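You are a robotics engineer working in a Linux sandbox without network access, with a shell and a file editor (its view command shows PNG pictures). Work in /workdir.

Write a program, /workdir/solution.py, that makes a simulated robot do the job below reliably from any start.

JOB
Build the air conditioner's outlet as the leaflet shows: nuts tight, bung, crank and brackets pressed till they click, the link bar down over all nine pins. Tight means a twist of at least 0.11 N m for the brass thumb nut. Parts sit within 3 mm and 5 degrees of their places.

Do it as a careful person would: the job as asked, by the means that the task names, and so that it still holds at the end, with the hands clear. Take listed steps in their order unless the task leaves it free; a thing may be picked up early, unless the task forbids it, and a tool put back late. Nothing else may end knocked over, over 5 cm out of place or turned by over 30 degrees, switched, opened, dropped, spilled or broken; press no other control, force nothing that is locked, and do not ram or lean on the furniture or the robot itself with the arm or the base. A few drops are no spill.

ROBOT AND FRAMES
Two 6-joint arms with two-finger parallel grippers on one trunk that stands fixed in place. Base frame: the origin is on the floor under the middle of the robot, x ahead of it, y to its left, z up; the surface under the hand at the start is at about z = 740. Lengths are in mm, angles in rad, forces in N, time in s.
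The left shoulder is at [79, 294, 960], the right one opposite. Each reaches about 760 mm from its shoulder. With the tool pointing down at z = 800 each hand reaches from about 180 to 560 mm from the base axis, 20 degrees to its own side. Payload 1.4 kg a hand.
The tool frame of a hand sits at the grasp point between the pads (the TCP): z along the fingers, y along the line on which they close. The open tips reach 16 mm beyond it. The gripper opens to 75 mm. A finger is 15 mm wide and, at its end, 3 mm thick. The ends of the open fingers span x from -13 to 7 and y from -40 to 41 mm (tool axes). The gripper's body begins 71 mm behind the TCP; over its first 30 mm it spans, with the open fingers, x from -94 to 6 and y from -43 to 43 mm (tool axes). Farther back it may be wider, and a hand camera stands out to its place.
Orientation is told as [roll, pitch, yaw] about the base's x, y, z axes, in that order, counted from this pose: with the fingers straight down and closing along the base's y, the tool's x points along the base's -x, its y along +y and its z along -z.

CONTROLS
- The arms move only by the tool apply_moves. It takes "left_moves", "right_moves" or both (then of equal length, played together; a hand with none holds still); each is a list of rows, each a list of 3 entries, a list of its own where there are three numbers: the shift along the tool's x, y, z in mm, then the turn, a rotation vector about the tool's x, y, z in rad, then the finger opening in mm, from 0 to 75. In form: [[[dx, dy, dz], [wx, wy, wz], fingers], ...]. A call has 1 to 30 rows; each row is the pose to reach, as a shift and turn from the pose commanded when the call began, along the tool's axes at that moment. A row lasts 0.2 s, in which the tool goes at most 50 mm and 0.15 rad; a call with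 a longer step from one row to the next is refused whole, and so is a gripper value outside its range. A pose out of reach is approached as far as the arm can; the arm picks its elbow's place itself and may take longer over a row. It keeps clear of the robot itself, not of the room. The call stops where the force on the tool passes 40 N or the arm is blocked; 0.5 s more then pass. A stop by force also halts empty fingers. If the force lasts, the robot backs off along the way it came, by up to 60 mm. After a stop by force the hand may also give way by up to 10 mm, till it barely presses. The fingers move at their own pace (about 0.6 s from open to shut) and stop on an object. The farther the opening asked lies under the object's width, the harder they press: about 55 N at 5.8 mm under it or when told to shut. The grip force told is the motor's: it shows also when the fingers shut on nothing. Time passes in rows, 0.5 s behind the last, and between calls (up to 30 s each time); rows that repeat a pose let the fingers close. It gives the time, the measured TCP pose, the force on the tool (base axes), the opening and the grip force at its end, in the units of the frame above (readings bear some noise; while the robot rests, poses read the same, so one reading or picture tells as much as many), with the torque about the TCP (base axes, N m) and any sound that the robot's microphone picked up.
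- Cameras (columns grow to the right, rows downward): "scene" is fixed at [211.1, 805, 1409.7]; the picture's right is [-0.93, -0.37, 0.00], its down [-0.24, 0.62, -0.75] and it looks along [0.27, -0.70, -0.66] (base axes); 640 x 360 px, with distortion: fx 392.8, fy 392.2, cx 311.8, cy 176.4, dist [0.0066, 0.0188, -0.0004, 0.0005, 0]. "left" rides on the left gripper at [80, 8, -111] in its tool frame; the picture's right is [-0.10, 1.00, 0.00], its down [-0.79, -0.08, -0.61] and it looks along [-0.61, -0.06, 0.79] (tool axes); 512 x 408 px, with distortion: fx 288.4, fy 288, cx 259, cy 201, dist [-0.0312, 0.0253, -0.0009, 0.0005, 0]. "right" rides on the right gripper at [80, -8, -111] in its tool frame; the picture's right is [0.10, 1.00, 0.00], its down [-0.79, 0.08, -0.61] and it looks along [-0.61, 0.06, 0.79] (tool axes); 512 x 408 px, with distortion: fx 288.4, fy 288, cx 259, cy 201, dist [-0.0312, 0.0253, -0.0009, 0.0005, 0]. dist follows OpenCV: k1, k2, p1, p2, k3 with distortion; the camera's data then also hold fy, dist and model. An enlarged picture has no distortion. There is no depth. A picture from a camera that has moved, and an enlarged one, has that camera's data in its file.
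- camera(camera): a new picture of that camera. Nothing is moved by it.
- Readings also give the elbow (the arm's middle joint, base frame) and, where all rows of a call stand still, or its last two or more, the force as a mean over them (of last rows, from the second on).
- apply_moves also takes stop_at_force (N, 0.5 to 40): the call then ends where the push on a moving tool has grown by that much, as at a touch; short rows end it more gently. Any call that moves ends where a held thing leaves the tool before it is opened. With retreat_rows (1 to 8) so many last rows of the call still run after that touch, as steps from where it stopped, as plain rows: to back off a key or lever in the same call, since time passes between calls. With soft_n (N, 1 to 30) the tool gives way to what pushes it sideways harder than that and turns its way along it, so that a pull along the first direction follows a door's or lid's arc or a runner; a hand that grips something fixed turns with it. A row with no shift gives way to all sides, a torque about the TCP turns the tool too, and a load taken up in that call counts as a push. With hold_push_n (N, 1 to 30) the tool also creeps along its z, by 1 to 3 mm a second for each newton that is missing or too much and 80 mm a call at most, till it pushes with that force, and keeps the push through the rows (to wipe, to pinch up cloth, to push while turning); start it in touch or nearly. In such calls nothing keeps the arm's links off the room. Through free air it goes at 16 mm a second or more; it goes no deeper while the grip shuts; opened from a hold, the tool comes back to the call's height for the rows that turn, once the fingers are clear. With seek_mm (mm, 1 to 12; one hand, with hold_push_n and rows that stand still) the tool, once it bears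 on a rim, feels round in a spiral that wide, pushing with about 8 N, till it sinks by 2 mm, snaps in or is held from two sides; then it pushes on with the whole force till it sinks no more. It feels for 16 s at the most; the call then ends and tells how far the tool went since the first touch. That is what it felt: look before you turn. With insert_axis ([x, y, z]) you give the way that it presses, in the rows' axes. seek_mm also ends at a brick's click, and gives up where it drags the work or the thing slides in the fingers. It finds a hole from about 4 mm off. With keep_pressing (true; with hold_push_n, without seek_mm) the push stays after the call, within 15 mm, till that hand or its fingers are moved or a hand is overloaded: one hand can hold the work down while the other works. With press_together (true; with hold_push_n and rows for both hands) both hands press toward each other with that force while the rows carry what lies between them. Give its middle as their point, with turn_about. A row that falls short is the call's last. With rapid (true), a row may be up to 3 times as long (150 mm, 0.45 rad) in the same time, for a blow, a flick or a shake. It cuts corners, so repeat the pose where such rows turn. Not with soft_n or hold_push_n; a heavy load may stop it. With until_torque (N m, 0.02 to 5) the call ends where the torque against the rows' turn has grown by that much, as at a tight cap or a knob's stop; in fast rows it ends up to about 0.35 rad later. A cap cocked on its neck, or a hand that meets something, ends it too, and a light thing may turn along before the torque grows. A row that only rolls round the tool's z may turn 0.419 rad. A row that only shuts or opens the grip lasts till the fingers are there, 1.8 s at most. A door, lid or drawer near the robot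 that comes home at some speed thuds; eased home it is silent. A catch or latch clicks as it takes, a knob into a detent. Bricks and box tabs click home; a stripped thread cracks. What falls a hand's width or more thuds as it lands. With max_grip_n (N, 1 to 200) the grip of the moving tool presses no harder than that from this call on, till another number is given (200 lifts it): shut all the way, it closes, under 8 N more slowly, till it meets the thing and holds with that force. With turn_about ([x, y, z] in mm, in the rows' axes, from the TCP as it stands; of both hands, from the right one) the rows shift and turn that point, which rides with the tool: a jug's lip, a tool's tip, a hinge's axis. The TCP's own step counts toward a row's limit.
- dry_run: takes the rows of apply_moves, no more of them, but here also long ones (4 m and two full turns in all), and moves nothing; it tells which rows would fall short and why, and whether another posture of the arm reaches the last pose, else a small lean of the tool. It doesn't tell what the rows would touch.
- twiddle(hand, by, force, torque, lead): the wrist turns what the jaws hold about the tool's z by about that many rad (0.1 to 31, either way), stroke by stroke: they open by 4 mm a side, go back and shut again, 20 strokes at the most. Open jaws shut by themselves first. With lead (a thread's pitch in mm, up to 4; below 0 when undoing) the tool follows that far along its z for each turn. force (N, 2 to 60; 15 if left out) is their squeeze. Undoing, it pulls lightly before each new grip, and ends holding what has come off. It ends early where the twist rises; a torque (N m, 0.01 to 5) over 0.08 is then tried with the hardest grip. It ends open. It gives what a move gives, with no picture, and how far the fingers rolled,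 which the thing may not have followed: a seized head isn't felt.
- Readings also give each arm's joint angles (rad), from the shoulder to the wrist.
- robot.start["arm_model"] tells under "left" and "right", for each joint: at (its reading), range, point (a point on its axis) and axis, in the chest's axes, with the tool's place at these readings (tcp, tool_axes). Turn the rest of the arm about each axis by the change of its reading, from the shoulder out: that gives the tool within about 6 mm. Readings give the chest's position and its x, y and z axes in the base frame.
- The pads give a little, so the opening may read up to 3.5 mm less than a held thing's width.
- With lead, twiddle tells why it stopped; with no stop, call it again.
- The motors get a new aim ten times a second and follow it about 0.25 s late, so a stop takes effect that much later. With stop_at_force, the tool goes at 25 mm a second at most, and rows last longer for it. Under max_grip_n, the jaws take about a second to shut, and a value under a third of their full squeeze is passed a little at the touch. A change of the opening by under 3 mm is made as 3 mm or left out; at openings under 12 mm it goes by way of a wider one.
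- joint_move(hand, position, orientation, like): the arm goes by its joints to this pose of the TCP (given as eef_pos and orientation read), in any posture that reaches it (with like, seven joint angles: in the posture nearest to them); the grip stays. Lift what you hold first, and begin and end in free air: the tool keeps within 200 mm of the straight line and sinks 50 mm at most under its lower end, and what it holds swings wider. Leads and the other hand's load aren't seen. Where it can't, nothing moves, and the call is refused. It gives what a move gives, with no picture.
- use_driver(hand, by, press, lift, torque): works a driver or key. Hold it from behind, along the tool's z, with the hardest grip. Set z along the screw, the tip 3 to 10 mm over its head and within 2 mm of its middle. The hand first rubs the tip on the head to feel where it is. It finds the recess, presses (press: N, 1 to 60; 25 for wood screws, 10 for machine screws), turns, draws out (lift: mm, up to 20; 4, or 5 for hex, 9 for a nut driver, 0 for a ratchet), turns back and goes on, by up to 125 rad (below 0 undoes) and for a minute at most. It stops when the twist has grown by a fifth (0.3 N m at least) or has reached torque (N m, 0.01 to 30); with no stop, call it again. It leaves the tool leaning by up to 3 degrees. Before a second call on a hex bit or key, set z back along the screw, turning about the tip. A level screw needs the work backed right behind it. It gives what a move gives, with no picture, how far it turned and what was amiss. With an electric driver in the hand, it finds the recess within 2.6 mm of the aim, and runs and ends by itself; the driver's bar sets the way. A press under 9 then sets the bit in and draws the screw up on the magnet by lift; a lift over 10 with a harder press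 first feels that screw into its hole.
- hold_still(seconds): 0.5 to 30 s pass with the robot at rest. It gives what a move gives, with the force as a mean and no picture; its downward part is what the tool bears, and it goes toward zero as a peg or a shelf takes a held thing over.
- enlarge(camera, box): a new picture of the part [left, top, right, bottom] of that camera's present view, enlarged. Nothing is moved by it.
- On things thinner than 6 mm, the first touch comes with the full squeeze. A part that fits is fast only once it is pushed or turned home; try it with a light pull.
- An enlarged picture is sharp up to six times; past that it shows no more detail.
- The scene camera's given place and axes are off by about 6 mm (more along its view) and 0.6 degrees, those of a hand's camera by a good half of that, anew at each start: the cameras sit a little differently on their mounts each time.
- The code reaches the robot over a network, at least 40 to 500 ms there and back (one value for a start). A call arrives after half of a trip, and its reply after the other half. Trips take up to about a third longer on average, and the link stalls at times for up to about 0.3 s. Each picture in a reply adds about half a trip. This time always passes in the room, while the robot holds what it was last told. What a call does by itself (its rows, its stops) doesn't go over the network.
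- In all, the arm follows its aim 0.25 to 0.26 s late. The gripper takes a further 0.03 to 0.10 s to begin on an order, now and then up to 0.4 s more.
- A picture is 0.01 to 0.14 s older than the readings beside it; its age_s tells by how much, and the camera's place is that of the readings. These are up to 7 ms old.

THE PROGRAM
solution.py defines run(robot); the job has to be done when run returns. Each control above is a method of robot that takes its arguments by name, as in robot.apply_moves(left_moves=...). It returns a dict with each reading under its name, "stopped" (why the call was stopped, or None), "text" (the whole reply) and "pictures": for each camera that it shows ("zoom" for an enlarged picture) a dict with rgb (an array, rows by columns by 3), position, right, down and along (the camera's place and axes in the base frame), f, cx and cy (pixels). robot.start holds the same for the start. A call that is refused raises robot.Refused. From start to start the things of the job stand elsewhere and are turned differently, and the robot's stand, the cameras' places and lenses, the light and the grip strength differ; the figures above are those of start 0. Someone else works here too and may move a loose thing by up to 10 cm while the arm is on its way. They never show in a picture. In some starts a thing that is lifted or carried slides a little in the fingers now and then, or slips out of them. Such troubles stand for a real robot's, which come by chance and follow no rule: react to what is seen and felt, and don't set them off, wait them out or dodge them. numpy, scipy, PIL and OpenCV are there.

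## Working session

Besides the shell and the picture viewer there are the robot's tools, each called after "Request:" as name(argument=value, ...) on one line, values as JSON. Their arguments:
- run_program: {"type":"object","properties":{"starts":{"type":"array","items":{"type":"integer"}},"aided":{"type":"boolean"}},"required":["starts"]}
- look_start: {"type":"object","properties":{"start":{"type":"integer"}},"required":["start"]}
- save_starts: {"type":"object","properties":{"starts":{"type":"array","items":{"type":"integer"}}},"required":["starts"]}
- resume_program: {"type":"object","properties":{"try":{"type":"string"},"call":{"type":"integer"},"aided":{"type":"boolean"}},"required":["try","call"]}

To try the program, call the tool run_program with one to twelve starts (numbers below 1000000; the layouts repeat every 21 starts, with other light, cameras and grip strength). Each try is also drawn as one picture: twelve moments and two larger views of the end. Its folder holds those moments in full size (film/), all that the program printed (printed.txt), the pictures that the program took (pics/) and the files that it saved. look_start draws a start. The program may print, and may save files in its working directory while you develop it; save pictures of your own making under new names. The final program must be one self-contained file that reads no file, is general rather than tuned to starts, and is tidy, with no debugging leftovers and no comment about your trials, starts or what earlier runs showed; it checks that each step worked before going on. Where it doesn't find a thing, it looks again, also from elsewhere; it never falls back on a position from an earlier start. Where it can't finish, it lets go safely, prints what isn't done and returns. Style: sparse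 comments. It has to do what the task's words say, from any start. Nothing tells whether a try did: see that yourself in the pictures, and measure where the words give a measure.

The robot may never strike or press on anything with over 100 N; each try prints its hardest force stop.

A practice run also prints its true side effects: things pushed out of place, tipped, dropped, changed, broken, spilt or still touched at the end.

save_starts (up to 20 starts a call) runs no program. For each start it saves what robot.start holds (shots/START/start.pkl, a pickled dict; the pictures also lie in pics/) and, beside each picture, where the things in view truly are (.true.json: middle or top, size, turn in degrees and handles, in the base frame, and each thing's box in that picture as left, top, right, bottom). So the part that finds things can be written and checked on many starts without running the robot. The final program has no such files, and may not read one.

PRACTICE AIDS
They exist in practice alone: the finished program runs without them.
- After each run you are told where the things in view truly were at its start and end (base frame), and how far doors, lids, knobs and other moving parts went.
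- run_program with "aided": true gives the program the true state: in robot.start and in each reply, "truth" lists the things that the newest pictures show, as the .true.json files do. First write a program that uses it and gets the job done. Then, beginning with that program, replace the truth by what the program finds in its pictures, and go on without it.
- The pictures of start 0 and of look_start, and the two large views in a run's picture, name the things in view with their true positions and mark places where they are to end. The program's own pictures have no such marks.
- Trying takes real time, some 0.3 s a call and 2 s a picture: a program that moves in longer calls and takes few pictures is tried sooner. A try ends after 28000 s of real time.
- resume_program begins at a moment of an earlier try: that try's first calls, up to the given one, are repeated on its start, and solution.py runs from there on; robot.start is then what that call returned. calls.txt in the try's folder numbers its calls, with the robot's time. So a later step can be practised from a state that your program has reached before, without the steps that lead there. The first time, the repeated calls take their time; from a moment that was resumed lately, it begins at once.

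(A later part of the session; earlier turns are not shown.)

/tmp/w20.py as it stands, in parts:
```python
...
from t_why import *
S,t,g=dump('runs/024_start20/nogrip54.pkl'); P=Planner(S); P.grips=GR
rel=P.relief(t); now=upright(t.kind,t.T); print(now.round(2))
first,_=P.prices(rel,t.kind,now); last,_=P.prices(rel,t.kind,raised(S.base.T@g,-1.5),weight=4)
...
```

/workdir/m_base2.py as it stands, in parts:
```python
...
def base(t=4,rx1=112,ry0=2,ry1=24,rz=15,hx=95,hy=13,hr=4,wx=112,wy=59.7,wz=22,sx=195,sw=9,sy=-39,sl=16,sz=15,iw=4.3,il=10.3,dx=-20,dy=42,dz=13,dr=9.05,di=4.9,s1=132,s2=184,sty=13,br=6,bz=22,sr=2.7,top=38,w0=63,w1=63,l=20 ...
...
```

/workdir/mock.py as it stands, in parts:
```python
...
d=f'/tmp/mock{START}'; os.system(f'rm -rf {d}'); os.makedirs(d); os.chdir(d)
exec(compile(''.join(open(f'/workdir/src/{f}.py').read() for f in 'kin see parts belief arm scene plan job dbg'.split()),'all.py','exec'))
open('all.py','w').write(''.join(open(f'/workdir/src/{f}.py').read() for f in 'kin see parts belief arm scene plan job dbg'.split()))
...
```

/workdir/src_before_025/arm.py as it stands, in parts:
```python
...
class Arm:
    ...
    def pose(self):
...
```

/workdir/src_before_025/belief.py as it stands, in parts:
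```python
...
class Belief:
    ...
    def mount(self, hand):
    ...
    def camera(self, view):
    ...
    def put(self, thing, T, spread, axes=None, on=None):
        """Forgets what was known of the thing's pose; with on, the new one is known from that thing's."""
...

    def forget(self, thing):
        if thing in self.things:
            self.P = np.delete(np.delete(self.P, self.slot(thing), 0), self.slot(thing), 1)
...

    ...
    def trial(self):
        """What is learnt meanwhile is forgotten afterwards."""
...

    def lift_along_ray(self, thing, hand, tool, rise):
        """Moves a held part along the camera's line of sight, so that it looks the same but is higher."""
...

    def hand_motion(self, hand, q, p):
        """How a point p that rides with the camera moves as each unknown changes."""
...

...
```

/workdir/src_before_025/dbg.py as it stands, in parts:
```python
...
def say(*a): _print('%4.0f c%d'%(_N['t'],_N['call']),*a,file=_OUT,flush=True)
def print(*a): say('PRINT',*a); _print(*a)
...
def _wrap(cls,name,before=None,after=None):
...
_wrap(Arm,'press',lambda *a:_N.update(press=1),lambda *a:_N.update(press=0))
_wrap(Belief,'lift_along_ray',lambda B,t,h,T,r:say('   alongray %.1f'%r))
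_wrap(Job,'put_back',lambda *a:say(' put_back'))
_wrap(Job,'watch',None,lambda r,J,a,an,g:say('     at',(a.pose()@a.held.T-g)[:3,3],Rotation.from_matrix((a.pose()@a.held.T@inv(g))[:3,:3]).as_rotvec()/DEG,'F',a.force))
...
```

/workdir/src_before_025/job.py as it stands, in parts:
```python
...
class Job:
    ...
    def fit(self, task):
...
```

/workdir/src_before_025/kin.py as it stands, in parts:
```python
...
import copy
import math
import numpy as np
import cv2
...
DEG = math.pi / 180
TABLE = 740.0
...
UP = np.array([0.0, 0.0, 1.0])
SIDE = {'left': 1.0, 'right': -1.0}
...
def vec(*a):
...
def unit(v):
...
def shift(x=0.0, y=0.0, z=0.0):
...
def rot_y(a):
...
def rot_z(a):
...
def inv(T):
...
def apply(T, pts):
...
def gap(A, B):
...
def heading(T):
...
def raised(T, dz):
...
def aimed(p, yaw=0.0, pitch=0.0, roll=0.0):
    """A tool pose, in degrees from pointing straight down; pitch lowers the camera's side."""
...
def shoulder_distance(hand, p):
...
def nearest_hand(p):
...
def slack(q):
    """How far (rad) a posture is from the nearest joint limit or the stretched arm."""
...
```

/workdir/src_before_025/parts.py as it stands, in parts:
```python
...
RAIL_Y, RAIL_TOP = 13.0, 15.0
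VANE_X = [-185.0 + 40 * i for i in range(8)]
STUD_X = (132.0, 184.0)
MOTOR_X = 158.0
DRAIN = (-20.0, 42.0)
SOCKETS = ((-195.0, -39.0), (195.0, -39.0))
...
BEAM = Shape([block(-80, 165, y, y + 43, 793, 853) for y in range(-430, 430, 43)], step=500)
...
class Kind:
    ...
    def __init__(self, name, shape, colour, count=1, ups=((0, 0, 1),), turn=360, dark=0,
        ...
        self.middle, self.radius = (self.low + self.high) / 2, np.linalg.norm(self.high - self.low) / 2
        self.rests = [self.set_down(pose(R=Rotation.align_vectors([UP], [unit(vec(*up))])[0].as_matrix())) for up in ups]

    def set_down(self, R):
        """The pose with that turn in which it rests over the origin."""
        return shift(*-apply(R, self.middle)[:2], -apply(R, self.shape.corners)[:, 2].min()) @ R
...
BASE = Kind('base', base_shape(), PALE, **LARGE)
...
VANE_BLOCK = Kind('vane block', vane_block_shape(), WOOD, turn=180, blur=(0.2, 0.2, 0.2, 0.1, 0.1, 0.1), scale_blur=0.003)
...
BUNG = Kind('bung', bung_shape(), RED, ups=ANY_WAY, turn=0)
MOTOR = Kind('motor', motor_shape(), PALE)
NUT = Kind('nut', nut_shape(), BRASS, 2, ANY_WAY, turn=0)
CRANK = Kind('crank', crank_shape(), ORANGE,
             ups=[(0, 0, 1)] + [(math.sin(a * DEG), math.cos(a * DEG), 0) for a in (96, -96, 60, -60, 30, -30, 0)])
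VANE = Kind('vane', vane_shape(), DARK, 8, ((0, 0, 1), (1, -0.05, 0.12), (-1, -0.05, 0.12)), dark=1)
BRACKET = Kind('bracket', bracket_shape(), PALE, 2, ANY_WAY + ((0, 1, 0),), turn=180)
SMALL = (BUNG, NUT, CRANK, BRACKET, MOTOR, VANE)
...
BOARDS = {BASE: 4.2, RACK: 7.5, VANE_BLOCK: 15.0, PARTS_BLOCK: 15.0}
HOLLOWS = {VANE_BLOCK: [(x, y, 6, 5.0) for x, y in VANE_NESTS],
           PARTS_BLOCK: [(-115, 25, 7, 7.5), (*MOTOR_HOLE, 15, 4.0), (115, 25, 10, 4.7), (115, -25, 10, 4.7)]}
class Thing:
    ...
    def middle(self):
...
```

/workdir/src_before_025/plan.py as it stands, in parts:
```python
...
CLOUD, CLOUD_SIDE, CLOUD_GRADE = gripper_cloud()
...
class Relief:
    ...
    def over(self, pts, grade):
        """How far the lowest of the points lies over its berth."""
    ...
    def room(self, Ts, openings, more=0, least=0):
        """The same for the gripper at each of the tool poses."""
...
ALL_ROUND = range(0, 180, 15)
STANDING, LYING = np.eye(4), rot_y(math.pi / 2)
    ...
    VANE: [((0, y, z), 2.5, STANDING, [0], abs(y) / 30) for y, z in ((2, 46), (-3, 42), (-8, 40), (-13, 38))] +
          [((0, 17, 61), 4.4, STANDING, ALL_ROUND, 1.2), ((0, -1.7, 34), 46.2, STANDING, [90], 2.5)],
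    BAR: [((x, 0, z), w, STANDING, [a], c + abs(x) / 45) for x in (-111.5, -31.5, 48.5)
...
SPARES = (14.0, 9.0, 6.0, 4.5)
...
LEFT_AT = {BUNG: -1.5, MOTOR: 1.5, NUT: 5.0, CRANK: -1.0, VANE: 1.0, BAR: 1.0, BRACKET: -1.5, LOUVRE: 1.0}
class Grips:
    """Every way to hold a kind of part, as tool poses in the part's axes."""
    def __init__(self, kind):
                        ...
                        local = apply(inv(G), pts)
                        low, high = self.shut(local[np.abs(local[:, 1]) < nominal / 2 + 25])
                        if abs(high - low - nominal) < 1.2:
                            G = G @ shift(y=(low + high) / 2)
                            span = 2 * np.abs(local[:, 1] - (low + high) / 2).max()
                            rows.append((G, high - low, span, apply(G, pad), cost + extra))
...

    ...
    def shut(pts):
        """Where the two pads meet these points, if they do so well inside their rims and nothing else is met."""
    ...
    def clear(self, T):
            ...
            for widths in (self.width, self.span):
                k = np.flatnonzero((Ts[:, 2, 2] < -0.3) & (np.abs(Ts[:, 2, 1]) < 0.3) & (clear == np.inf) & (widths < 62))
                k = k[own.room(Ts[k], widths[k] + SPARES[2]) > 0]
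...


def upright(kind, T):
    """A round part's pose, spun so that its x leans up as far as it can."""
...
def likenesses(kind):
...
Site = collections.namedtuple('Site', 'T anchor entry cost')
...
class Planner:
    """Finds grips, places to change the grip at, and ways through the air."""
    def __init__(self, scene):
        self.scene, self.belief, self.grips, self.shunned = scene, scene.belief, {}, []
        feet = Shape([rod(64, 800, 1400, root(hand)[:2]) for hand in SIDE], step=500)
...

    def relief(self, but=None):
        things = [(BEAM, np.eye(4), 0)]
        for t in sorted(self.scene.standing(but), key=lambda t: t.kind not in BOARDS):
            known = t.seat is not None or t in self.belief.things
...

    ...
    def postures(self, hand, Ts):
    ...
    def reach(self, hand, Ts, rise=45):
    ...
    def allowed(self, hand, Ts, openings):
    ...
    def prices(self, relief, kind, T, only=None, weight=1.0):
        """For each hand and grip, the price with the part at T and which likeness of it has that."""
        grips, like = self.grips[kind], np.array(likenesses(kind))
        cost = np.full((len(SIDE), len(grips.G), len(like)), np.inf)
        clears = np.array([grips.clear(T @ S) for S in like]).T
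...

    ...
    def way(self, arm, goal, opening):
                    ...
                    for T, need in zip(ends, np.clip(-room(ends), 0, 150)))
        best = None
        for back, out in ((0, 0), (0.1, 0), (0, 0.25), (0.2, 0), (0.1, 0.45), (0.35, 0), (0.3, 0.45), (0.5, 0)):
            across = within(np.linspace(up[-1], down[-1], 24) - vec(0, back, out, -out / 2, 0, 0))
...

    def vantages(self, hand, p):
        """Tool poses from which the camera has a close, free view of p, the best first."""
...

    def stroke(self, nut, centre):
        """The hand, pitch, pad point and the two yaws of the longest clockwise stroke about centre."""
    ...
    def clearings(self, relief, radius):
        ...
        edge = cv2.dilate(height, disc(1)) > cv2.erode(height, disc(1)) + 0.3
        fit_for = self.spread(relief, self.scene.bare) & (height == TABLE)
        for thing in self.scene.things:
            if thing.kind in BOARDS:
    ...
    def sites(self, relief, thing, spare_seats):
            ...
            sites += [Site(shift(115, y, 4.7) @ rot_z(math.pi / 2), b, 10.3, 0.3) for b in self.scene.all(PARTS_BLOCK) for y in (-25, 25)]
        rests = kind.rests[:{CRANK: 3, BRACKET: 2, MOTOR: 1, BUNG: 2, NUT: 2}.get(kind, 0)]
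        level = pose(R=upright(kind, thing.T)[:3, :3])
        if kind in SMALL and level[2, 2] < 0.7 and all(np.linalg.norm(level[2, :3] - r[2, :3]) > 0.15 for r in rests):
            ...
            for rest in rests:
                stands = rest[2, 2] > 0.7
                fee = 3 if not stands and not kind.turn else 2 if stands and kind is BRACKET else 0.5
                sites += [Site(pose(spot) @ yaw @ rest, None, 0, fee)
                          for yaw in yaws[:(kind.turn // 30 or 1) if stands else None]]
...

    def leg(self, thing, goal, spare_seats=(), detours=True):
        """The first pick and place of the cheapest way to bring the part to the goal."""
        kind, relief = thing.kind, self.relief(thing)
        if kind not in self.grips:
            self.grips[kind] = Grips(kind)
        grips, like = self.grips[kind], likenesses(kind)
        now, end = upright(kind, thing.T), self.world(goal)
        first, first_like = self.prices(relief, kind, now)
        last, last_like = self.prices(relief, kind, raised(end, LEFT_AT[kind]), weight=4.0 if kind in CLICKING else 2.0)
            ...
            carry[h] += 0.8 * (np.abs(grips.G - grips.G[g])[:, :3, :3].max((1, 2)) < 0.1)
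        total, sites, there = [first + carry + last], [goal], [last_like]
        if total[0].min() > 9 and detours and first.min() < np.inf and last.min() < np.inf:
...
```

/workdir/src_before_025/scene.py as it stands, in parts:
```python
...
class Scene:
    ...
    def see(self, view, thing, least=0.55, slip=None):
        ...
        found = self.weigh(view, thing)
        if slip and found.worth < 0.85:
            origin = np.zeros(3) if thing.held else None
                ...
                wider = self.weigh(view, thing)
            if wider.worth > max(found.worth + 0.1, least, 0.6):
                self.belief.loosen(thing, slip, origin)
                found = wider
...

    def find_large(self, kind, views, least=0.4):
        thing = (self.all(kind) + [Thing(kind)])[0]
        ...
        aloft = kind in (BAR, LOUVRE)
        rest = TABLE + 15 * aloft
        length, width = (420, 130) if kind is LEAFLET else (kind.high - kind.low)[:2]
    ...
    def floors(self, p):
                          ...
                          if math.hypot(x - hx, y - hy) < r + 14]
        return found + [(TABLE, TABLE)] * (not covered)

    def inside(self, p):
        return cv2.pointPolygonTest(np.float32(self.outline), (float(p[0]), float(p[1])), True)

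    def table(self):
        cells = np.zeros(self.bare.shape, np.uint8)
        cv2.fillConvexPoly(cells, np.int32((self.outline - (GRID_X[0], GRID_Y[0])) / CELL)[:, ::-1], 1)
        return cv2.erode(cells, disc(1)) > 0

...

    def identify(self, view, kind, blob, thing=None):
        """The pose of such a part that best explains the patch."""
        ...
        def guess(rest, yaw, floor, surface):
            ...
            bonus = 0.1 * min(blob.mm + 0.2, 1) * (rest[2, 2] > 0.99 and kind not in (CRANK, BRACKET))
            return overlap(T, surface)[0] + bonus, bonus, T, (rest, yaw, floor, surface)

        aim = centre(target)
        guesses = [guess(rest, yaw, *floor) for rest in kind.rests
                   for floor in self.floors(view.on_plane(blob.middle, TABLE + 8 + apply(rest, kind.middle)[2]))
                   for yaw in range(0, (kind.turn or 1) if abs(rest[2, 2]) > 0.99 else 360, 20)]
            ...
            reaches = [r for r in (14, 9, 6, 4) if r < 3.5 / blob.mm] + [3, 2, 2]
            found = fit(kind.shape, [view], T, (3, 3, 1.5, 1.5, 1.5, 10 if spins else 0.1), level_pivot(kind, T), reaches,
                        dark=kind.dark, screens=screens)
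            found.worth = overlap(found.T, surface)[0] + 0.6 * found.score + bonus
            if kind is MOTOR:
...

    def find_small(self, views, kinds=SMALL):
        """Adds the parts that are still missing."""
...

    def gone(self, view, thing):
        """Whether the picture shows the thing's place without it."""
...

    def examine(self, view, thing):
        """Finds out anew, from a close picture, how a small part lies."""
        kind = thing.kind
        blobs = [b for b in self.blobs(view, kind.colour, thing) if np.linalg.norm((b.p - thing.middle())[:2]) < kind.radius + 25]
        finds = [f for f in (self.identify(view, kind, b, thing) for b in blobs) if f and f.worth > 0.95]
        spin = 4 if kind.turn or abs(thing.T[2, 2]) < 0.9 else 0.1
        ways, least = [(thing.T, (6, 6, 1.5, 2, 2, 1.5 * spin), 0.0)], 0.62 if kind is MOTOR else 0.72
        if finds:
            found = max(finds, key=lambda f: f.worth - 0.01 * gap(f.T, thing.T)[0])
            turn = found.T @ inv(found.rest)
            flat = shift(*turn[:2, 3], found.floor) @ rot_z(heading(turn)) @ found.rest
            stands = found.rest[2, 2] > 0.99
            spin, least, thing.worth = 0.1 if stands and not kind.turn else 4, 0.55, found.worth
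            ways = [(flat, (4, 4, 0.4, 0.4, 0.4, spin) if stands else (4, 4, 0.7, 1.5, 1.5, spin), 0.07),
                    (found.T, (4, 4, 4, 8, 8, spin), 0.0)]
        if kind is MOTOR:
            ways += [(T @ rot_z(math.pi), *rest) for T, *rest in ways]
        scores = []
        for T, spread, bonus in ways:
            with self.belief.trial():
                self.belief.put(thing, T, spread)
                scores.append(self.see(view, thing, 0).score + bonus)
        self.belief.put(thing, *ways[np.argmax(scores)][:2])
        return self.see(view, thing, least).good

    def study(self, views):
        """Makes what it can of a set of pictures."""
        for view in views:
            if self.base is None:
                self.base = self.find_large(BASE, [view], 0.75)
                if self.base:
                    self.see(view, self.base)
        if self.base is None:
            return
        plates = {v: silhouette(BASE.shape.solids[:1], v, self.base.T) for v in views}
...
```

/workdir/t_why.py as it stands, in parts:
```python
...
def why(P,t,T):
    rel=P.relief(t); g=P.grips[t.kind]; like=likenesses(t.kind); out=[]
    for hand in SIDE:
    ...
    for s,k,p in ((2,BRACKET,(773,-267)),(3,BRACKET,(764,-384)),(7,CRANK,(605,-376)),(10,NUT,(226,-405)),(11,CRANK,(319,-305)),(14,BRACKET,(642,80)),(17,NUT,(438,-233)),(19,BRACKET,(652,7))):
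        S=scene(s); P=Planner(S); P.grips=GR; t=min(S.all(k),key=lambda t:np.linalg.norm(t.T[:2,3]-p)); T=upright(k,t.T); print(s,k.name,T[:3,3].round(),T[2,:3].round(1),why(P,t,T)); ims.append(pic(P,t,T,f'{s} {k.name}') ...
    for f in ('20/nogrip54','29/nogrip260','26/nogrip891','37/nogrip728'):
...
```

View /workdir/v/a.jpg

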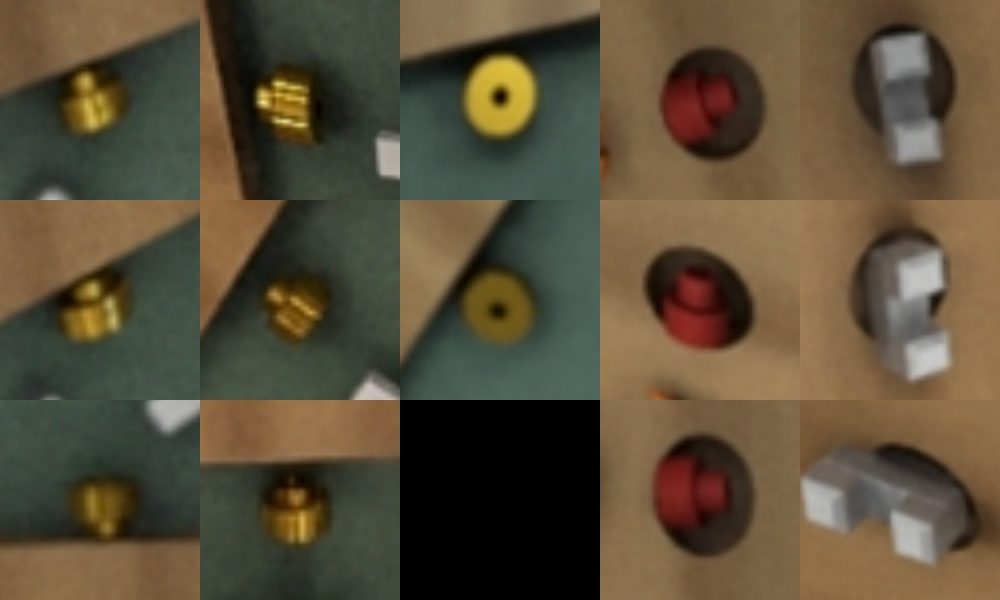

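```bash
cd /workdir; cat > /tmp/ed1.py <<'E'
import re
def sub(f,a,b,n=1):
    p=f'/workdir/src/{f}.py'; s=open(p).read(); assert s.count(a)>=1,(f,a); assert n==0 or s.count(a)==n,(f,a,s.count(a)); open(p,'w').write(s.replace(a,b))
def cut(f,a,b,new=''):
    p=f'/workdir/src/{f}.py'; s=open(p).read(); i=s.index(a); j=s.index(b,i); open(p,'w').write(s[:i]+new+s[j:])
E
cat > /tmp/ed2.py <<'E'
exec(open('/tmp/ed1.py').read())
sub('parts',"((0, 0, 1), (1, -0.05, 0.12), (-1, -0.05, 0.12))","((0, 0, 1), (0.98, 0.13, -0.15), (-0.98, 0.13, -0.15))")
sub('parts',"""for a in (96, -96, 60, -60, 30, -30, 0)])""","""for a in (96, -96, 60, -60, 30, -30, 0)] +
             [(0, -0.89, 0.46), (0, 0.42, -0.89)])""")
sub('parts',"""[0].as_matrix())) for up in ups]
""","""[0].as_matrix())) for up in ups]
        self.leanings = [self.set_down(turn(a * DEG) @ pose(R=rest[:3, :3]))
                         for rest in self.rests for turn in (rot_x, rot_y) for a in (-25, 25)]
""")
cut('belief','    def lift_along_ray','    def hand_motion')
sub('dbg',"_wrap(Belief,'lift_along_ray',lambda B,t,h,T,r:say('   alongray %.1f'%r))\n","")
sub('scene',"""        if slip and found.worth < 0.85:""","""        if slip and found.worth < (0.7 if thing.held else 0.85):""")
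sub('scene',"""            if wider.worth > max(found.worth + 0.1, least, 0.6):
""","""            # The farther a held part is to have moved, the more of its edges must speak for that.
            gain = (1.12 + 0.03 * wider.surprise + 0.01 * np.linalg.norm(wider.update[2][3:]) / DEG) * thing.held
            if wider.worth > max(found.worth + 0.1, least, 0.6) and wider.worth * wider.amount > gain * found.worth * found.amount:
""")
sub('scene',"def find_large(self, kind, views, least=0.4):","def find_large(self, kind, views, least=0.4, fallen=None):\n        \"\"\"Finds such a thing where it belongs, or where it has fallen onto something of that height.\"\"\"")
sub('scene',"rest = TABLE + 15 * aloft","rest = TABLE + (15 * aloft if fallen is None else fallen)")
sub('scene',"""        best = None
        for place in places:""","""        spread, best = (spread if fallen is None else (14, 6, 7, 10, 4, 3)), None
        for place in places:""")
sub('scene',"""        return found + [(TABLE, TABLE)] * (not covered)
""","""        return found + [(TABLE, TABLE)] * (not covered)

    def borne(self, p, surface):
        \"\"\"Whether a surface of that height lies open under p.\"\"\"
        boards = self.beneath(p)
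        if surface == TABLE:
            return all(inside < 0 for _, inside in boards)
        return any(inside > -4 for _, inside in boards)
""")
sub('scene',"def identify(self, view, kind, blob, thing=None):","def identify(self, view, kind, blob, thing=None, leaning=False):")
sub('scene',"""            return overlap(T, surface)[0] + bonus, bonus""","""            bonus -= 0.12 * (not leaning and not self.borne(apply(T, kind.middle), surface))
            return overlap(T, surface)[0] + bonus, bonus""")
sub('scene',"for rest in kind.rests\n","for rest in kind.rests + kind.leanings * leaning\n")
sub('scene',"""            found = fit(kind.shape, [view], T, (3, 3, 1.5, 1.5, 1.5, 10 if spins else 0.1), level_pivot(kind, T), reaches,
                        dark=kind.dark, screens=screens)
""","""            spread = (5, 5, 7, 12, 12, 10) if leaning else (3, 3, 1.5, 1.5, 1.5, 10 if spins else 0.1)
            found = fit(kind.shape, [view], T, spread, level_pivot(kind, T), reaches, dark=kind.dark, screens=screens)
""")
cut('scene',"    def find_small","    def gone",'''    def taken(self, kind, T, but=None):
        """Whether a like part is known to be there."""
        p = apply(T, kind.middle)
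        for other in [t for t in self.standing(but) if t.kind in SMALL and t.kind.colour == kind.colour]:
            sure = other.seat is not None or other in self.belief.things
            if np.linalg.norm((other.middle() - p)[:2 + sure]) < (0.4 if sure else 0.8) * kind.radius + 8 * (not sure):
                return True
        return False

    def find_small(self, views, leaning=False):
        """Adds the parts that are still missing."""
        for view in views:
            view.T = self.belief.camera(view)
        for colour in sorted({k.colour for k in SMALL if self.missing(k)}):
            patches = [(view, blob) for view in views for blob in self.blobs(view, colour)]
            finds = []
            for view, blob in sorted(patches, key=lambda vb: vb[1].mm):
                if any(f.worth > 1.3 and (silhouette(k.shape.solids, view, f.T) & blob.patch).sum() > 0.3 * blob.patch.sum()
                       for k, f in finds):
                    continue
                for kind in (k for k in SMALL if k.colour == colour and self.missing(k)):
                    found = self.identify(view, kind, blob, leaning=leaning)
                    if found and found.score > 0.5 and self.inside(found.T[:3, 3]) > -8:
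                        found.worth -= 0.002 * max(gap(found.T, self.base.T)[0] - 520, 0)
                        finds += [(kind, found)] * bool(found.worth > 0.9)
            for kind, found in sorted(finds, key=lambda kf: -kf[1].worth):
                thing = Thing(kind, found.T)
                mistaken = [p for k, p in self.mistaken if k is kind and np.linalg.norm(thing.middle() - p) < 0.8 * kind.radius + 8]
                if self.missing(kind) and not self.taken(kind, found.T) and found.worth > min(0.9 + 0.2 * len(mistaken), 1.3):
                    thing.worth = found.worth
                    self.things.append(thing)

''')
sub('scene',"""    def forget(self, thing):
        self.belief.forget(thing)""","""    def missing(self, kind):
        return len(self.all(kind)) < kind.count

    def forget(self, thing):
        self.belief.forget(thing)""")
cut('scene',"    def examine","    def study",'''    def examine(self, view, thing):
        """Finds out anew, from a close picture, how a small part lies; its worth tells how plain that is."""
        kind = thing.kind
        blobs = [b for b in self.blobs(view, kind.colour, thing) if np.linalg.norm((b.p - thing.middle())[:2]) < kind.radius + 25]
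        finds = []
        for leaning in (False, True):
            if all(f.worth < 1.35 for f in finds):
                for found in [f for f in (self.identify(view, kind, b, thing, leaning) for b in blobs) if f]:
                    found.worth -= 0.06 * leaning
                    finds += [found] * bool(found.worth > 0.95 and not self.taken(kind, found.T, thing))
        spin = 4 if kind.turn or abs(thing.T[2, 2]) < 0.9 else 0.1
        ways, least, worth = [(thing.T, (6, 6, 1.5, 2, 2, 1.5 * spin), 0.0)], 0.62 if kind is MOTOR else 0.72, 0.0
        if finds:
            found = max(finds, key=lambda f: f.worth - 0.01 * gap(f.T, thing.T)[0])
            turn = found.T @ inv(found.rest)
            flat = shift(*turn[:2, 3], found.floor) @ rot_z(heading(turn)) @ found.rest
            stands = found.rest[2, 2] > 0.99
            spin, least, worth = 0.1 if stands and not kind.turn else 4, 0.55, found.worth
            ways = [(found.T, (4, 4, 5, 8, 8, spin), 0.0)]
            if any(found.rest is rest for rest in kind.rests):
                ways.append((flat, (4, 4, 0.4, 0.4, 0.4, spin) if stands else (4, 4, 0.7, 1.5, 1.5, spin), 0.07))
        if kind is MOTOR:
            ways += [(T @ rot_z(math.pi), *rest) for T, *rest in ways]
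        scores = []
        for T, spread, bonus in ways:
            with self.belief.trial():
                self.belief.put(thing, T, spread)
                scores.append(self.see(view, thing, 0).score + bonus)
        T, spread, at_rest = ways[np.argmax(scores)]
        self.belief.put(thing, T, spread)
        thing.worth = worth if at_rest else min(worth, 1.0)
        return self.see(view, thing, least).good

''')
E
python /tmp/ed2.py; tail -n +12 /tmp/ts.txt | cut -c1-400; sed -n 1,40p refit.py | cut -c1-220; cat t_col2.py | head -20 | cut -c1-220
```

```text
11 29s off [-1. -0.] bg1.56 nt1.42 ck1.38 bt1.39 mr1.60 ve1.30 be0.94 lt0.90 rk0.78 vk0.77 pk0.96 lr0.85 le0.91 | vane@[409.0, 354.0, 778.0] e[-2. -5. 10.] tilt 1 dy 1 w1.38
12 24s off [-1. -4.] bg1.46 nt1.43 ck1.39 bt1.32 mr1.36 ve1.35 be0.94 lt0.93 rk0.94 vk0.89 pk0.91 lr0.90 le0.93 | motor@[686.0, -253.0, 755.0] e[ 1.  0. -0.] tilt 0 dy 178 w1.36; nut@[542.0, -150.0, 762.0] e[  9.   4. -15.] tilt 0 dy 0 w1.51
13 18s off [-2.  8.] bg1.54 nt1.41 ck1.48 bt1.40 mr1.40 ve1.33 be0.95 lt0.92 rk0.90 vk0.92 pk0.94 lr0.89 le0.95 | motor@[716.0, -298.0, 755.0] e[ 2. -1. -0.] tilt 0 dy 178 w1.40
from dev import *
import re
def pics(run): return sorted((f for f in glob.glob(f'/workdir/runs/{run}/pics/*.png') if not os.path.basename(f).startswith('000_')),key=lambda f:int(os.path.basename(f).split('_')[0]))
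KN={k.name:k for k in KINDS}
def views(kind,runs,least=.6,most=60,held=None,zoom=500,per=3):
    out=[]
    for run in runs:
        F=[f for f in pickle.load(open(f'/workdir/runs/{run}/fits.pkl','rb')) if f['kind']==kind and f['score']>least and f['amount']>25 and held in(None,f['held'])]
        P=pics(run); seen=[]
        for f in F:
            ray=unit(inv(f['C'])[:3,3])
            if any(ray@r>.985 and h==f['held'] for r,h in seen): continue
            p=json.load(open(P[f['n']-1][:-3]+'json'))
            if p['f']<zoom: continue
            seen.append((ray,f['held'])); p['rgb']=cv2.imread(P[f['n']-1])[:,:,::-1]; v=View(p,f['mount'])
            v.blocked=silhouette(gripper_solids(f['opening']),v,np.eye(4),2+p['f']/288); v.T=np.eye(4)
            for n,T in f['screens']:
                if n in KN and apply(T,KN[n].middle)[2]<apply(f['C'],KN[kind].middle)[2] and KN[n] in SMALL: v.blocked|=silhouette(KN[n].shape.solids,v,T,2)
            v.name=run[4:]+' %d'%f['n']; out.append([[v],f['C']])
    return out[:most]
def crops(G,shape,r,n=8,size=300,cols=4,mid=None,plain=False,f='v/a.jpg'):
    ims=[]
    for (v,),T in G[:n]:
        m=apply(T,shape.corners.mean(0) if mid is None else mid); uv=v.project(m); h=r*v.f[0]/m[2]; k=size/(2*h)
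        M=np.array([[k,0,size/2-k*uv[0]],[0,k,size/2-k*uv[1]]]); im=cv2.warpAffine(v.raw[:,:,::-1],M,(size,size),flags=cv2.INTER_CUBIC); im=(255*(im/255.)**.75).astype(np.uint8)
        if not plain:
            for p in edge_points(shape,v,T)[1]: cv2.circle(im,tuple(np.round((p*k+M[:,2])*8).astype(int)),5,(0,0,255),-1,cv2.LINE_AA,3)
        cv2.putText(im,v.name,(2,12),0,.4,(0,255,255),1); ims.append(im)
    ims+=[ims[0]*0]*(-len(ims)%cols); cv2.imwrite(f,np.vstack([np.hstack(ims[i:i+cols]) for i in range(0,len(ims),cols)]),[cv2.IMWRITE_JPEG_QUALITY,88])
R22=[os.path.basename(r) for r in sorted(glob.glob('/workdir/runs/022_*'))]
from refit import *
runs=[os.path.basename(r) for r in sorted(glob.glob('runs/02[34]_*'))]
def view(P,f):
    p=json.load(open(P[f['n']-1][:-3]+'json')); p['rgb']=cv2.imread(P[f['n']-1])[:,:,::-1]; v=View(p,f['mount'])
    v.blocked=silhouette(gripper_solids(f['opening']),v,np.eye(4),2+p['f']/288); v.T=np.eye(4); v.hand=f['hand']; return v
def whites(P,F):
    w={}
    for f in F:
        if f['kind']=='base' and f['score']>.85 and f['hand'] not in w:
            v=view(P,f); m=silhouette(BASE.shape.solids[:1],v,f['C'])&~v.blocked
            if m.sum()>2500: w[f['hand']]=np.percentile(v.img[m],70,axis=0)
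    return w
if __name__=='__main__':
  out={}
  for run in runs:
    F=pickle.load(open(f'runs/{run}/fits.pkl','rb')); P=pics(run); W=whites(P,F); cnt={}
    for f in F:
        k=KN[f['kind']]
        if k in SMALL+(PARTS_BLOCK,VANE_BLOCK) and f['score']>.7 and f['hand'] in W and f['amount']>40 and cnt.get((k,f['held']),0)<6:
            cnt[k,f['held']]=cnt.get((k,f['held']),0)+1
```

```bash
cd /workdir; for f in runs/024_*/out.txt; do grep -B1 " picked" $f | grep held; done | awk '{k=$5; s=$6; if(k=="link"){s=$7}; split(s,a,"/"); print k, a[1], a[2]}' | sort -k2 -n | head -14 | tr '\n' ';'; echo; grep -h "examine" runs/024_*/out.txt | grep True | awk '{print $4, $NF}' | sed 's/w//' | python -c "
import sys,collections,numpy as np
d=collections.defaultdict(list)
for l in sys.stdin: k,w=l.split(); d[k].append(float(w))
for k,v in d.items(): print(k,len(v),np.percentile(v,[0,10,25,50,90]).round(2))"; tail -n +15 /tmp/ts.txt | cut -c1-400
```

```text
vane 0.15 69;bung 0.32 51;bung 0.56 46;nut 0.57 70;nut 0.64 68;nut 0.66 70;nut 0.66 71;nut 0.66 71;vane 0.67 38;vane 0.67 72;nut 0.68 64;nut 0.68 69;vane 0.69 60;bracket 0.70 105;
bung 27 [1.38 1.4  1.44 1.51 1.54]
motor 13 [0.96 1.06 1.33 1.43 1.49]
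nut 34 [1.09 1.12 1.16 1.4  1.48]
crank 34 [0.97 1.32 1.35 1.39 1.45]
vane 65 [0.97 1.17 1.27 1.37 1.44]
bracket 26 [0.97 1.27 1.34 1.43 1.48]
14 20s off [-1.  2.] bg1.43 nt1.38 ck1.31 bt1.30 mr1.59 ve1.31 be0.94 lt0.94 rk0.90 vk0.82 pk0.85 lr0.86 le0.95 | vane@[602.0, 361.0, 778.0] e[-8. -5. 10.] tilt 1 dy 2 w1.31; motor@[554.0, -187.0, 759.0] e[1. 0. 0.] tilt 0 dy 180 w1.59
15 22s off [-2.  3.] bg1.51 nt1.29 ck1.23 bt1.39 mr1.38 ve1.31 be0.94 lt0.81 rk0.82 vk0.89 pk0.85 lr0.93 le0.93 | motor@[341.0, -299.0, 755.0] e[ 0. -2.  1.] tilt 1 dy 180 w1.38
16 21s off [0. 1.] bg1.46 nt1.32 ck1.41 bt1.34 mr1.34 ve1.21 be0.95 lt0.93 rk0.89 vk0.79 pk0.96 lr0.86 le0.95 | 
17 19s off [  4. -12.] bg1.50 nt1.40 ck1.36 bt1.36 mr1.70 ve1.32 be0.93 lt0.94 rk0.93 vk0.92 pk0.89 lr0.93 le0.93 | 
18 26s off [ 0. -0.] bg1.53 nt1.39 ck1.44 bt1.36 mr1.73 ve1.17 be0.95 lt0.92 rk0.68 vk0.78 pk0.89 lr0.79 le0.93 | 
19 20s off [-1. -2.] bg1.46 nt1.33 ck1.38 bt1.35 mr1.24 ve1.30 be0.95 lt0.92 rk0.89 vk0.80 pk0.95 lr0.88 le0.95 | bung@[497.0, -248.0, 752.0] e[ 2. -2.  1.] tilt 0 dy 0 w1.46
```

```bash
cd /workdir; cat > /tmp/ed3.py <<'E'
exec(open('/tmp/ed1.py').read())
sub('parts',"""HOLLOWS = {VANE_BLOCK:""","""# Places in a board at which parts rest at another height: x, y, radius and that height.
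HOLLOWS = {BASE: [(x, RAIL_Y, 12, RAIL_TOP) for x in VANE_X] + [(x, RAIL_Y, 6, 28.3) for x in STUD_X] +
                 [(MOTOR_X, RAIL_Y, 12, 28.0), (*DRAIN, 5, 9.5)] + [(x, y, 10, 7.5) for x, y in SOCKETS],
           VANE_BLOCK:""")
sub('plan',"""          [((0, 17, 61), 4.4, STANDING, ALL_ROUND, 1.2), ((0, -1.7, 34), 46.2, STANDING, [90], 2.5)],""",
"""          [((0, 17, z), 4.4, STANDING, ALL_ROUND, 4) for z in (61, 62.3)] +
          [((0, -1.7, z), 46.2, STANDING, [90], 2.5) for z in (25, 34)] + [((0, 0, 4.5), 7.8, STANDING, range(0, 180, 30), 3)],""")
sub('plan',"""                        low, high = self.shut(local[np.abs(local[:, 1]) < nominal / 2 + 25])
                        if abs(high - low - nominal) < 1.2:
                            G = G @ shift(y=(low + high) / 2)
""","""                        near = local[np.abs(local[:, 1]) < nominal / 2 + 25]
                        low, high = self.shut(near)
                        if abs(high - low - nominal) < 1.2:
                            extra += 1.5 * any(abs(np.ptp(self.shut(near - 2 * way)) - nominal) > 1.2 for way in (UP, -G[2, :3]))
                            G = G @ shift(y=(low + high) / 2)
""")
sub('plan',"(np.abs(Ts[:, 2, 1]) < 0.3)","(np.abs(Ts[:, 2, 1]) < 0.45)")
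sub('plan',"""    def relief(self, but=None):
        things = [(BEAM, np.eye(4), 0)]
""","""    def relief(self, but=None, coming=()):
        things = [(BEAM, np.eye(4), 0)] + [(task.kind.shape, self.scene.base.T @ task.seat, 0) for task in coming]
""")
sub('plan',"""        grips, like = self.grips[kind], np.array(likenesses(kind))
""","""        grips, like = self.grips(kind), np.array(likenesses(kind))
""")
sub('plan',"self.scene, self.belief, self.grips, self.shunned = scene, scene.belief, {}, []","self.scene, self.belief, self.grips, self.shunned = scene, scene.belief, functools.lru_cache(Grips), []")
sub('kin',"import math\n","import functools\nimport math\n")
cut('plan',"    def vantages","    def stroke",'''    def vantages(self, hand, p, wide):
        """Tool poses from which the camera has a free view of p, each from another side, the best first."""
        relief, eye = self.relief(), self.belief.mount(hand)[:3, 3]
        rows = [(aimed(p, yaw, pitch) @ pose(-vec(*spot)), cost + abs(pitch - 15) / 40)
                for spot, cost in (((15, 0, 70), 1.5 * wide), ((20, 0, 130), 0.7), ((60, 0, 200), 1.8 - wide))
                for yaw in range(-180, 180, 20) for pitch in range(-20, 61, 10)]
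        Ts, cost = map(np.array, zip(*rows))
        q = self.postures(hand, Ts)
        cost += 0.25 * np.abs(q[:, 5]) + 8 * np.maximum(0.2 - slack(q), 0)
        ok = slack(q) > 0.08
        ok[ok] = relief.room(Ts[ok], 75, 3) > 0
        ok[ok] = self.allowed(hand, Ts[ok], 85)
        rays = Ts[:, :3, :3] @ eye + Ts[:, :3, 3] - p
        cost += 2 * (relief.over(p + rays[:, None] * np.linspace(0.2, 1, 25)[:, None], 3) < -22)
        chosen = []
        for i in np.flatnonzero(ok)[np.argsort(cost[ok])]:
            chosen += [i] * all(unit(rays[i]) @ unit(rays[j]) < 0.92 for j in chosen)
        return list(Ts[chosen[:4]])

    def pull(self, thing, moves):
        """The hand, the pose of its shut fingertips on the thing, and the first of the moves that they can make with it."""
        relief, without, middle = self.relief(), self.relief(thing), thing.middle()
        tips = CLOUD[(CLOUD[:, 2] > 10) & (CLOUD_GRADE == 0)]
        turns = [aimed((0, 0, 0), yaw, pitch, roll) for yaw in range(-180, 180, 15)
                 for pitch in (-30, -15, 0, 15, 30, 40, 48, 55) for roll in (0, -25, 25, -40, 40, -52, 52)]
        turns = np.array([pose(-min(apply(R, tips), key=lambda p: p[2])) @ R for R in turns if tilt(R) < 62 * DEG])
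        options = []
        for aside in level(np.vstack([(0, 0), circle(min(0.42 * thing.kind.radius, 45), 8)]), 0):
            cells = relief.cells(middle + aside + level(circle(2, 6), 0))
            top = relief.height[cells]
            if np.ptp(top) < 1.5 and (top > without.height[cells] + 2).all():
                Ts = shift(*(middle + aside)[:2], top.max() + 1.5) @ turns
                for hand in SIDE:
                    cost = self.price(relief, hand, Ts, np.zeros(len(Ts)), np.full(len(Ts), -SPARES[3]))
                    options += [(cost[i], hand, Ts[i], aside) for i in np.argsort(cost)[:20] if cost[i] < np.inf]
        for move in moves:
            def askew(aside):
                return np.linalg.norm(aside - unit(move) * max(aside @ unit(move), 0)) / 8

            for _, hand, T, _ in sorted(options, key=lambda o: o[0] + askew(o[3])):
                Ts = np.array([pose(move * share) @ T for share in (0.25, 0.5, 0.75, 1)])
                if self.reach(hand, Ts).min() > 0.03 and (thing.kind is BASE or without.room(Ts, 0).min() > 0):
                    return hand, T, move

    def grippable(self, thing, T, coming=()):
        return self.prices(self.relief(thing, coming), thing.kind, upright(thing.kind, T))[0].min() < np.inf

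    def shifts(self, thing):
        """Moves over free ground that bring a part to where it is easier to grip, the best first."""
        relief, kind, options = self.relief(thing), thing.kind, []
        pts = apply(thing.T, kind.shape.points[::3])
        pts = pts[pts[:, 2] > pts[:, 2].min() + 3.5]
        for move in level(np.vstack([circle(far, 12) for far in (25, 50, 80)]), 0):
            p = thing.middle() + move
            if relief.over(np.vstack([pts + move * share for share in (0.4, 0.6, 0.8, 1)]), 0) > 0 and self.scene.inside(p) > 35:
                cost = self.prices(relief, kind, pose(move) @ upright(kind, thing.T))[0]
                far = shoulder_distance(nearest_hand(p), p)
                options.append((min(cost.min(), 20) - np.log1p(np.isfinite(cost).sum()) + np.linalg.norm(move) / 60 + far / 150, move))
        return [move for _, move in sorted(options, key=lambda o: o[0])]

    def shortfall(self, thing, goal):
        """By how much the base lies too far away for the part to be put in its place."""
        base = self.scene.base
        for far in range(0, 150, 8):
            with self.belief.trial():
                base.T = shift(-far) @ base.T
                if thing.kind not in SMALL and self.grippable(thing, thing.T):
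                    served = self.leg(thing, goal)
                else:
                    served = self.grippable(thing, raised(self.world(goal), LEFT_AT[thing.kind]))
            if served:
                return far
        return 0

''')
sub('plan',"""        fit_for = self.spread(relief, self.scene.bare) & (height == TABLE)
""","""        inland = cv2.erode(self.scene.table().astype(np.uint8), disc(36 / CELL)) > 0
        fit_for = self.spread(relief, self.scene.bare & inland) & (height == TABLE)
""")
sub('plan',"""        rests = kind.rests[:{CRANK: 3, BRACKET: 2, MOTOR: 1, BUNG: 2, NUT: 2}.get(kind, 0)]
""","""        rests = kind.rests[kind is VANE:{CRANK: 3, BRACKET: 2, MOTOR: 1, BUNG: 2, NUT: 2, VANE: 3}.get(kind, 0)]
        if not kind.turn:
            # A round part that is let go a little aslant rights itself.
            rests = rests + [kind.set_down(rot_y(10 * DEG))]
""")
sub('plan',"""                stands = rest[2, 2] > 0.7
                fee = 3 if not stands and not kind.turn else 2 if stands and kind is BRACKET else 0.5
""","""                stands = rest[2, 2] > 0.99
                fee = 3 if not stands and kind in (BUNG, NUT, VANE) else 2 if stands and kind is BRACKET else 0.5
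""")
sub('plan',"""    def leg(self, thing, goal, spare_seats=(), detours=True):
        \"\"\"The first pick and place of the cheapest way to bring the part to the goal.\"\"\"
        kind, relief = thing.kind, self.relief(thing)
        if kind not in self.grips:
            self.grips[kind] = Grips(kind)
        grips, like = self.grips[kind], likenesses(kind)
""","""    def leg(self, thing, goal, spare_seats=(), detours=True, coming=()):
        \"\"\"The first pick and place of the cheapest way to bring the part to the goal, with a halt for the coming tasks.\"\"\"
        kind, relief = thing.kind, self.relief(thing, coming)
        grips, like = self.grips(kind), likenesses(kind)
""")
sub('plan',"first, first_like = self.prices(relief, kind, now)","first, first_like = self.prices(self.relief(thing) if coming else relief, kind, now)")
sub('plan',"total, sites, there = [first + carry + last], [goal], [last_like]","total, sites, there = [first + carry + last + (np.inf if coming else 0)], [goal], [last_like]")
E
python /tmp/ed3.py; sed -i 's/P.grips=GR;/P.grips=GR.get;/g; s/P.grips=GR$/P.grips=GR.get/; s/P.grips\[t.kind\]/P.grips(t.kind)/' t_plan.py t_why.py /tmp/w20.py; python /tmp/w20.py | tail -3; cat > /tmp/w21.py <<'E'
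import sys; sys.path.insert(0,'/workdir')
from t_why import *
print({k.name:len(g.G) for k,g in GR.items()})
for k,g in GR.items():
    nominal={}
    for w,c in zip(g.width,g.cost): nominal.setdefault(round(w),[]).append(c)
    print(k.name,{w:(len(c),round(min(c),1),round(float(np.median(c)),1)) for w,c in nominal.items()})
S,t,g=dump('runs/024_start20/nogrip54.pkl'); P=Planner(S); P.grips=GR.get
goal=Site(g,S.base,7.5,0)
for n in range(4):
    t0=time.time(); l=P.leg(t,goal)
    if l is None: print('none'); break
    A=t.T@l.G; t.T=P.world(l.site)@l.onto; print(l.hand,round(l.cost,1),round(tilt(A)),round(tilt(t.T@l.G)),t.T[:3,3].round(),t.T[2,:3].round(2),round(time.time()-t0))
    if l.site is goal: break
    if t.T[2,2]>.9: t.T=shift(*t.T[:2,3],t.T[2,3]-.6)
E
python /tmp/w21.py
```

```text
[369. 309. 741.] [-0.2  0.   1. ] [28  1] 0 11
[367. 309. 741.] [-0.2  0.   1. ] [41  1] 0 15
[ 320. -263.  748.] [1. 0. 0.] [ 0 24] 0 0
{'bung': 240, 'nut': 120, 'motor': 3168, 'crank': 4216, 'bracket': 3294, 'vane': 1996, 'link bar': 492, 'louvre': 2055}
bung {17: (240, np.float64(0.0), 0.4)}
nut {20: (120, np.float64(0.0), 0.3)}
motor {28: (2350, np.float64(0.0), 0.8), 5: (818, np.float64(2.3), 2.8)}
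crank {13: (3328, np.float64(0.0), 0.3), 35: (168, np.float64(2.0), 2.3), 28: (720, np.float64(1.2), 1.8)}
bracket {30: (720, np.float64(0.0), 0.7), 12: (360, np.float64(0.0), 0.8), 37: (422, np.float64(2.0), 2.3), 38: (174, np.float64(2.3), 2.8), 39: (200, np.float64(2.0), 2.3), 41: (938, np.float64(2.0), 2.3), 35: (480, np.float64(2.0), 2.3)}
vane {2: (440, np.float64(0.1), 0.6), 4: (896, np.float64(4.3), 6.3), 46: (480, np.float64(2.5), 2.8), 8: (180, np.float64(3.8), 5.3)}
link bar {14: (318, np.float64(0.7), 1.5), 23: (174, np.float64(2.5), 4.0)}
louvre {42: (2055, np.float64(0.0), 1.7)}
right 22.2 30 30 [ 443. -196.  764.] [ 1. -0.  0.] 29
right 14.5 30 50 [347. -85. 741.] [ 0.17 -0.04  0.98] 5
left 5.4 20 20 [572. 115. 745.] [0. 0. 1.] 1
```

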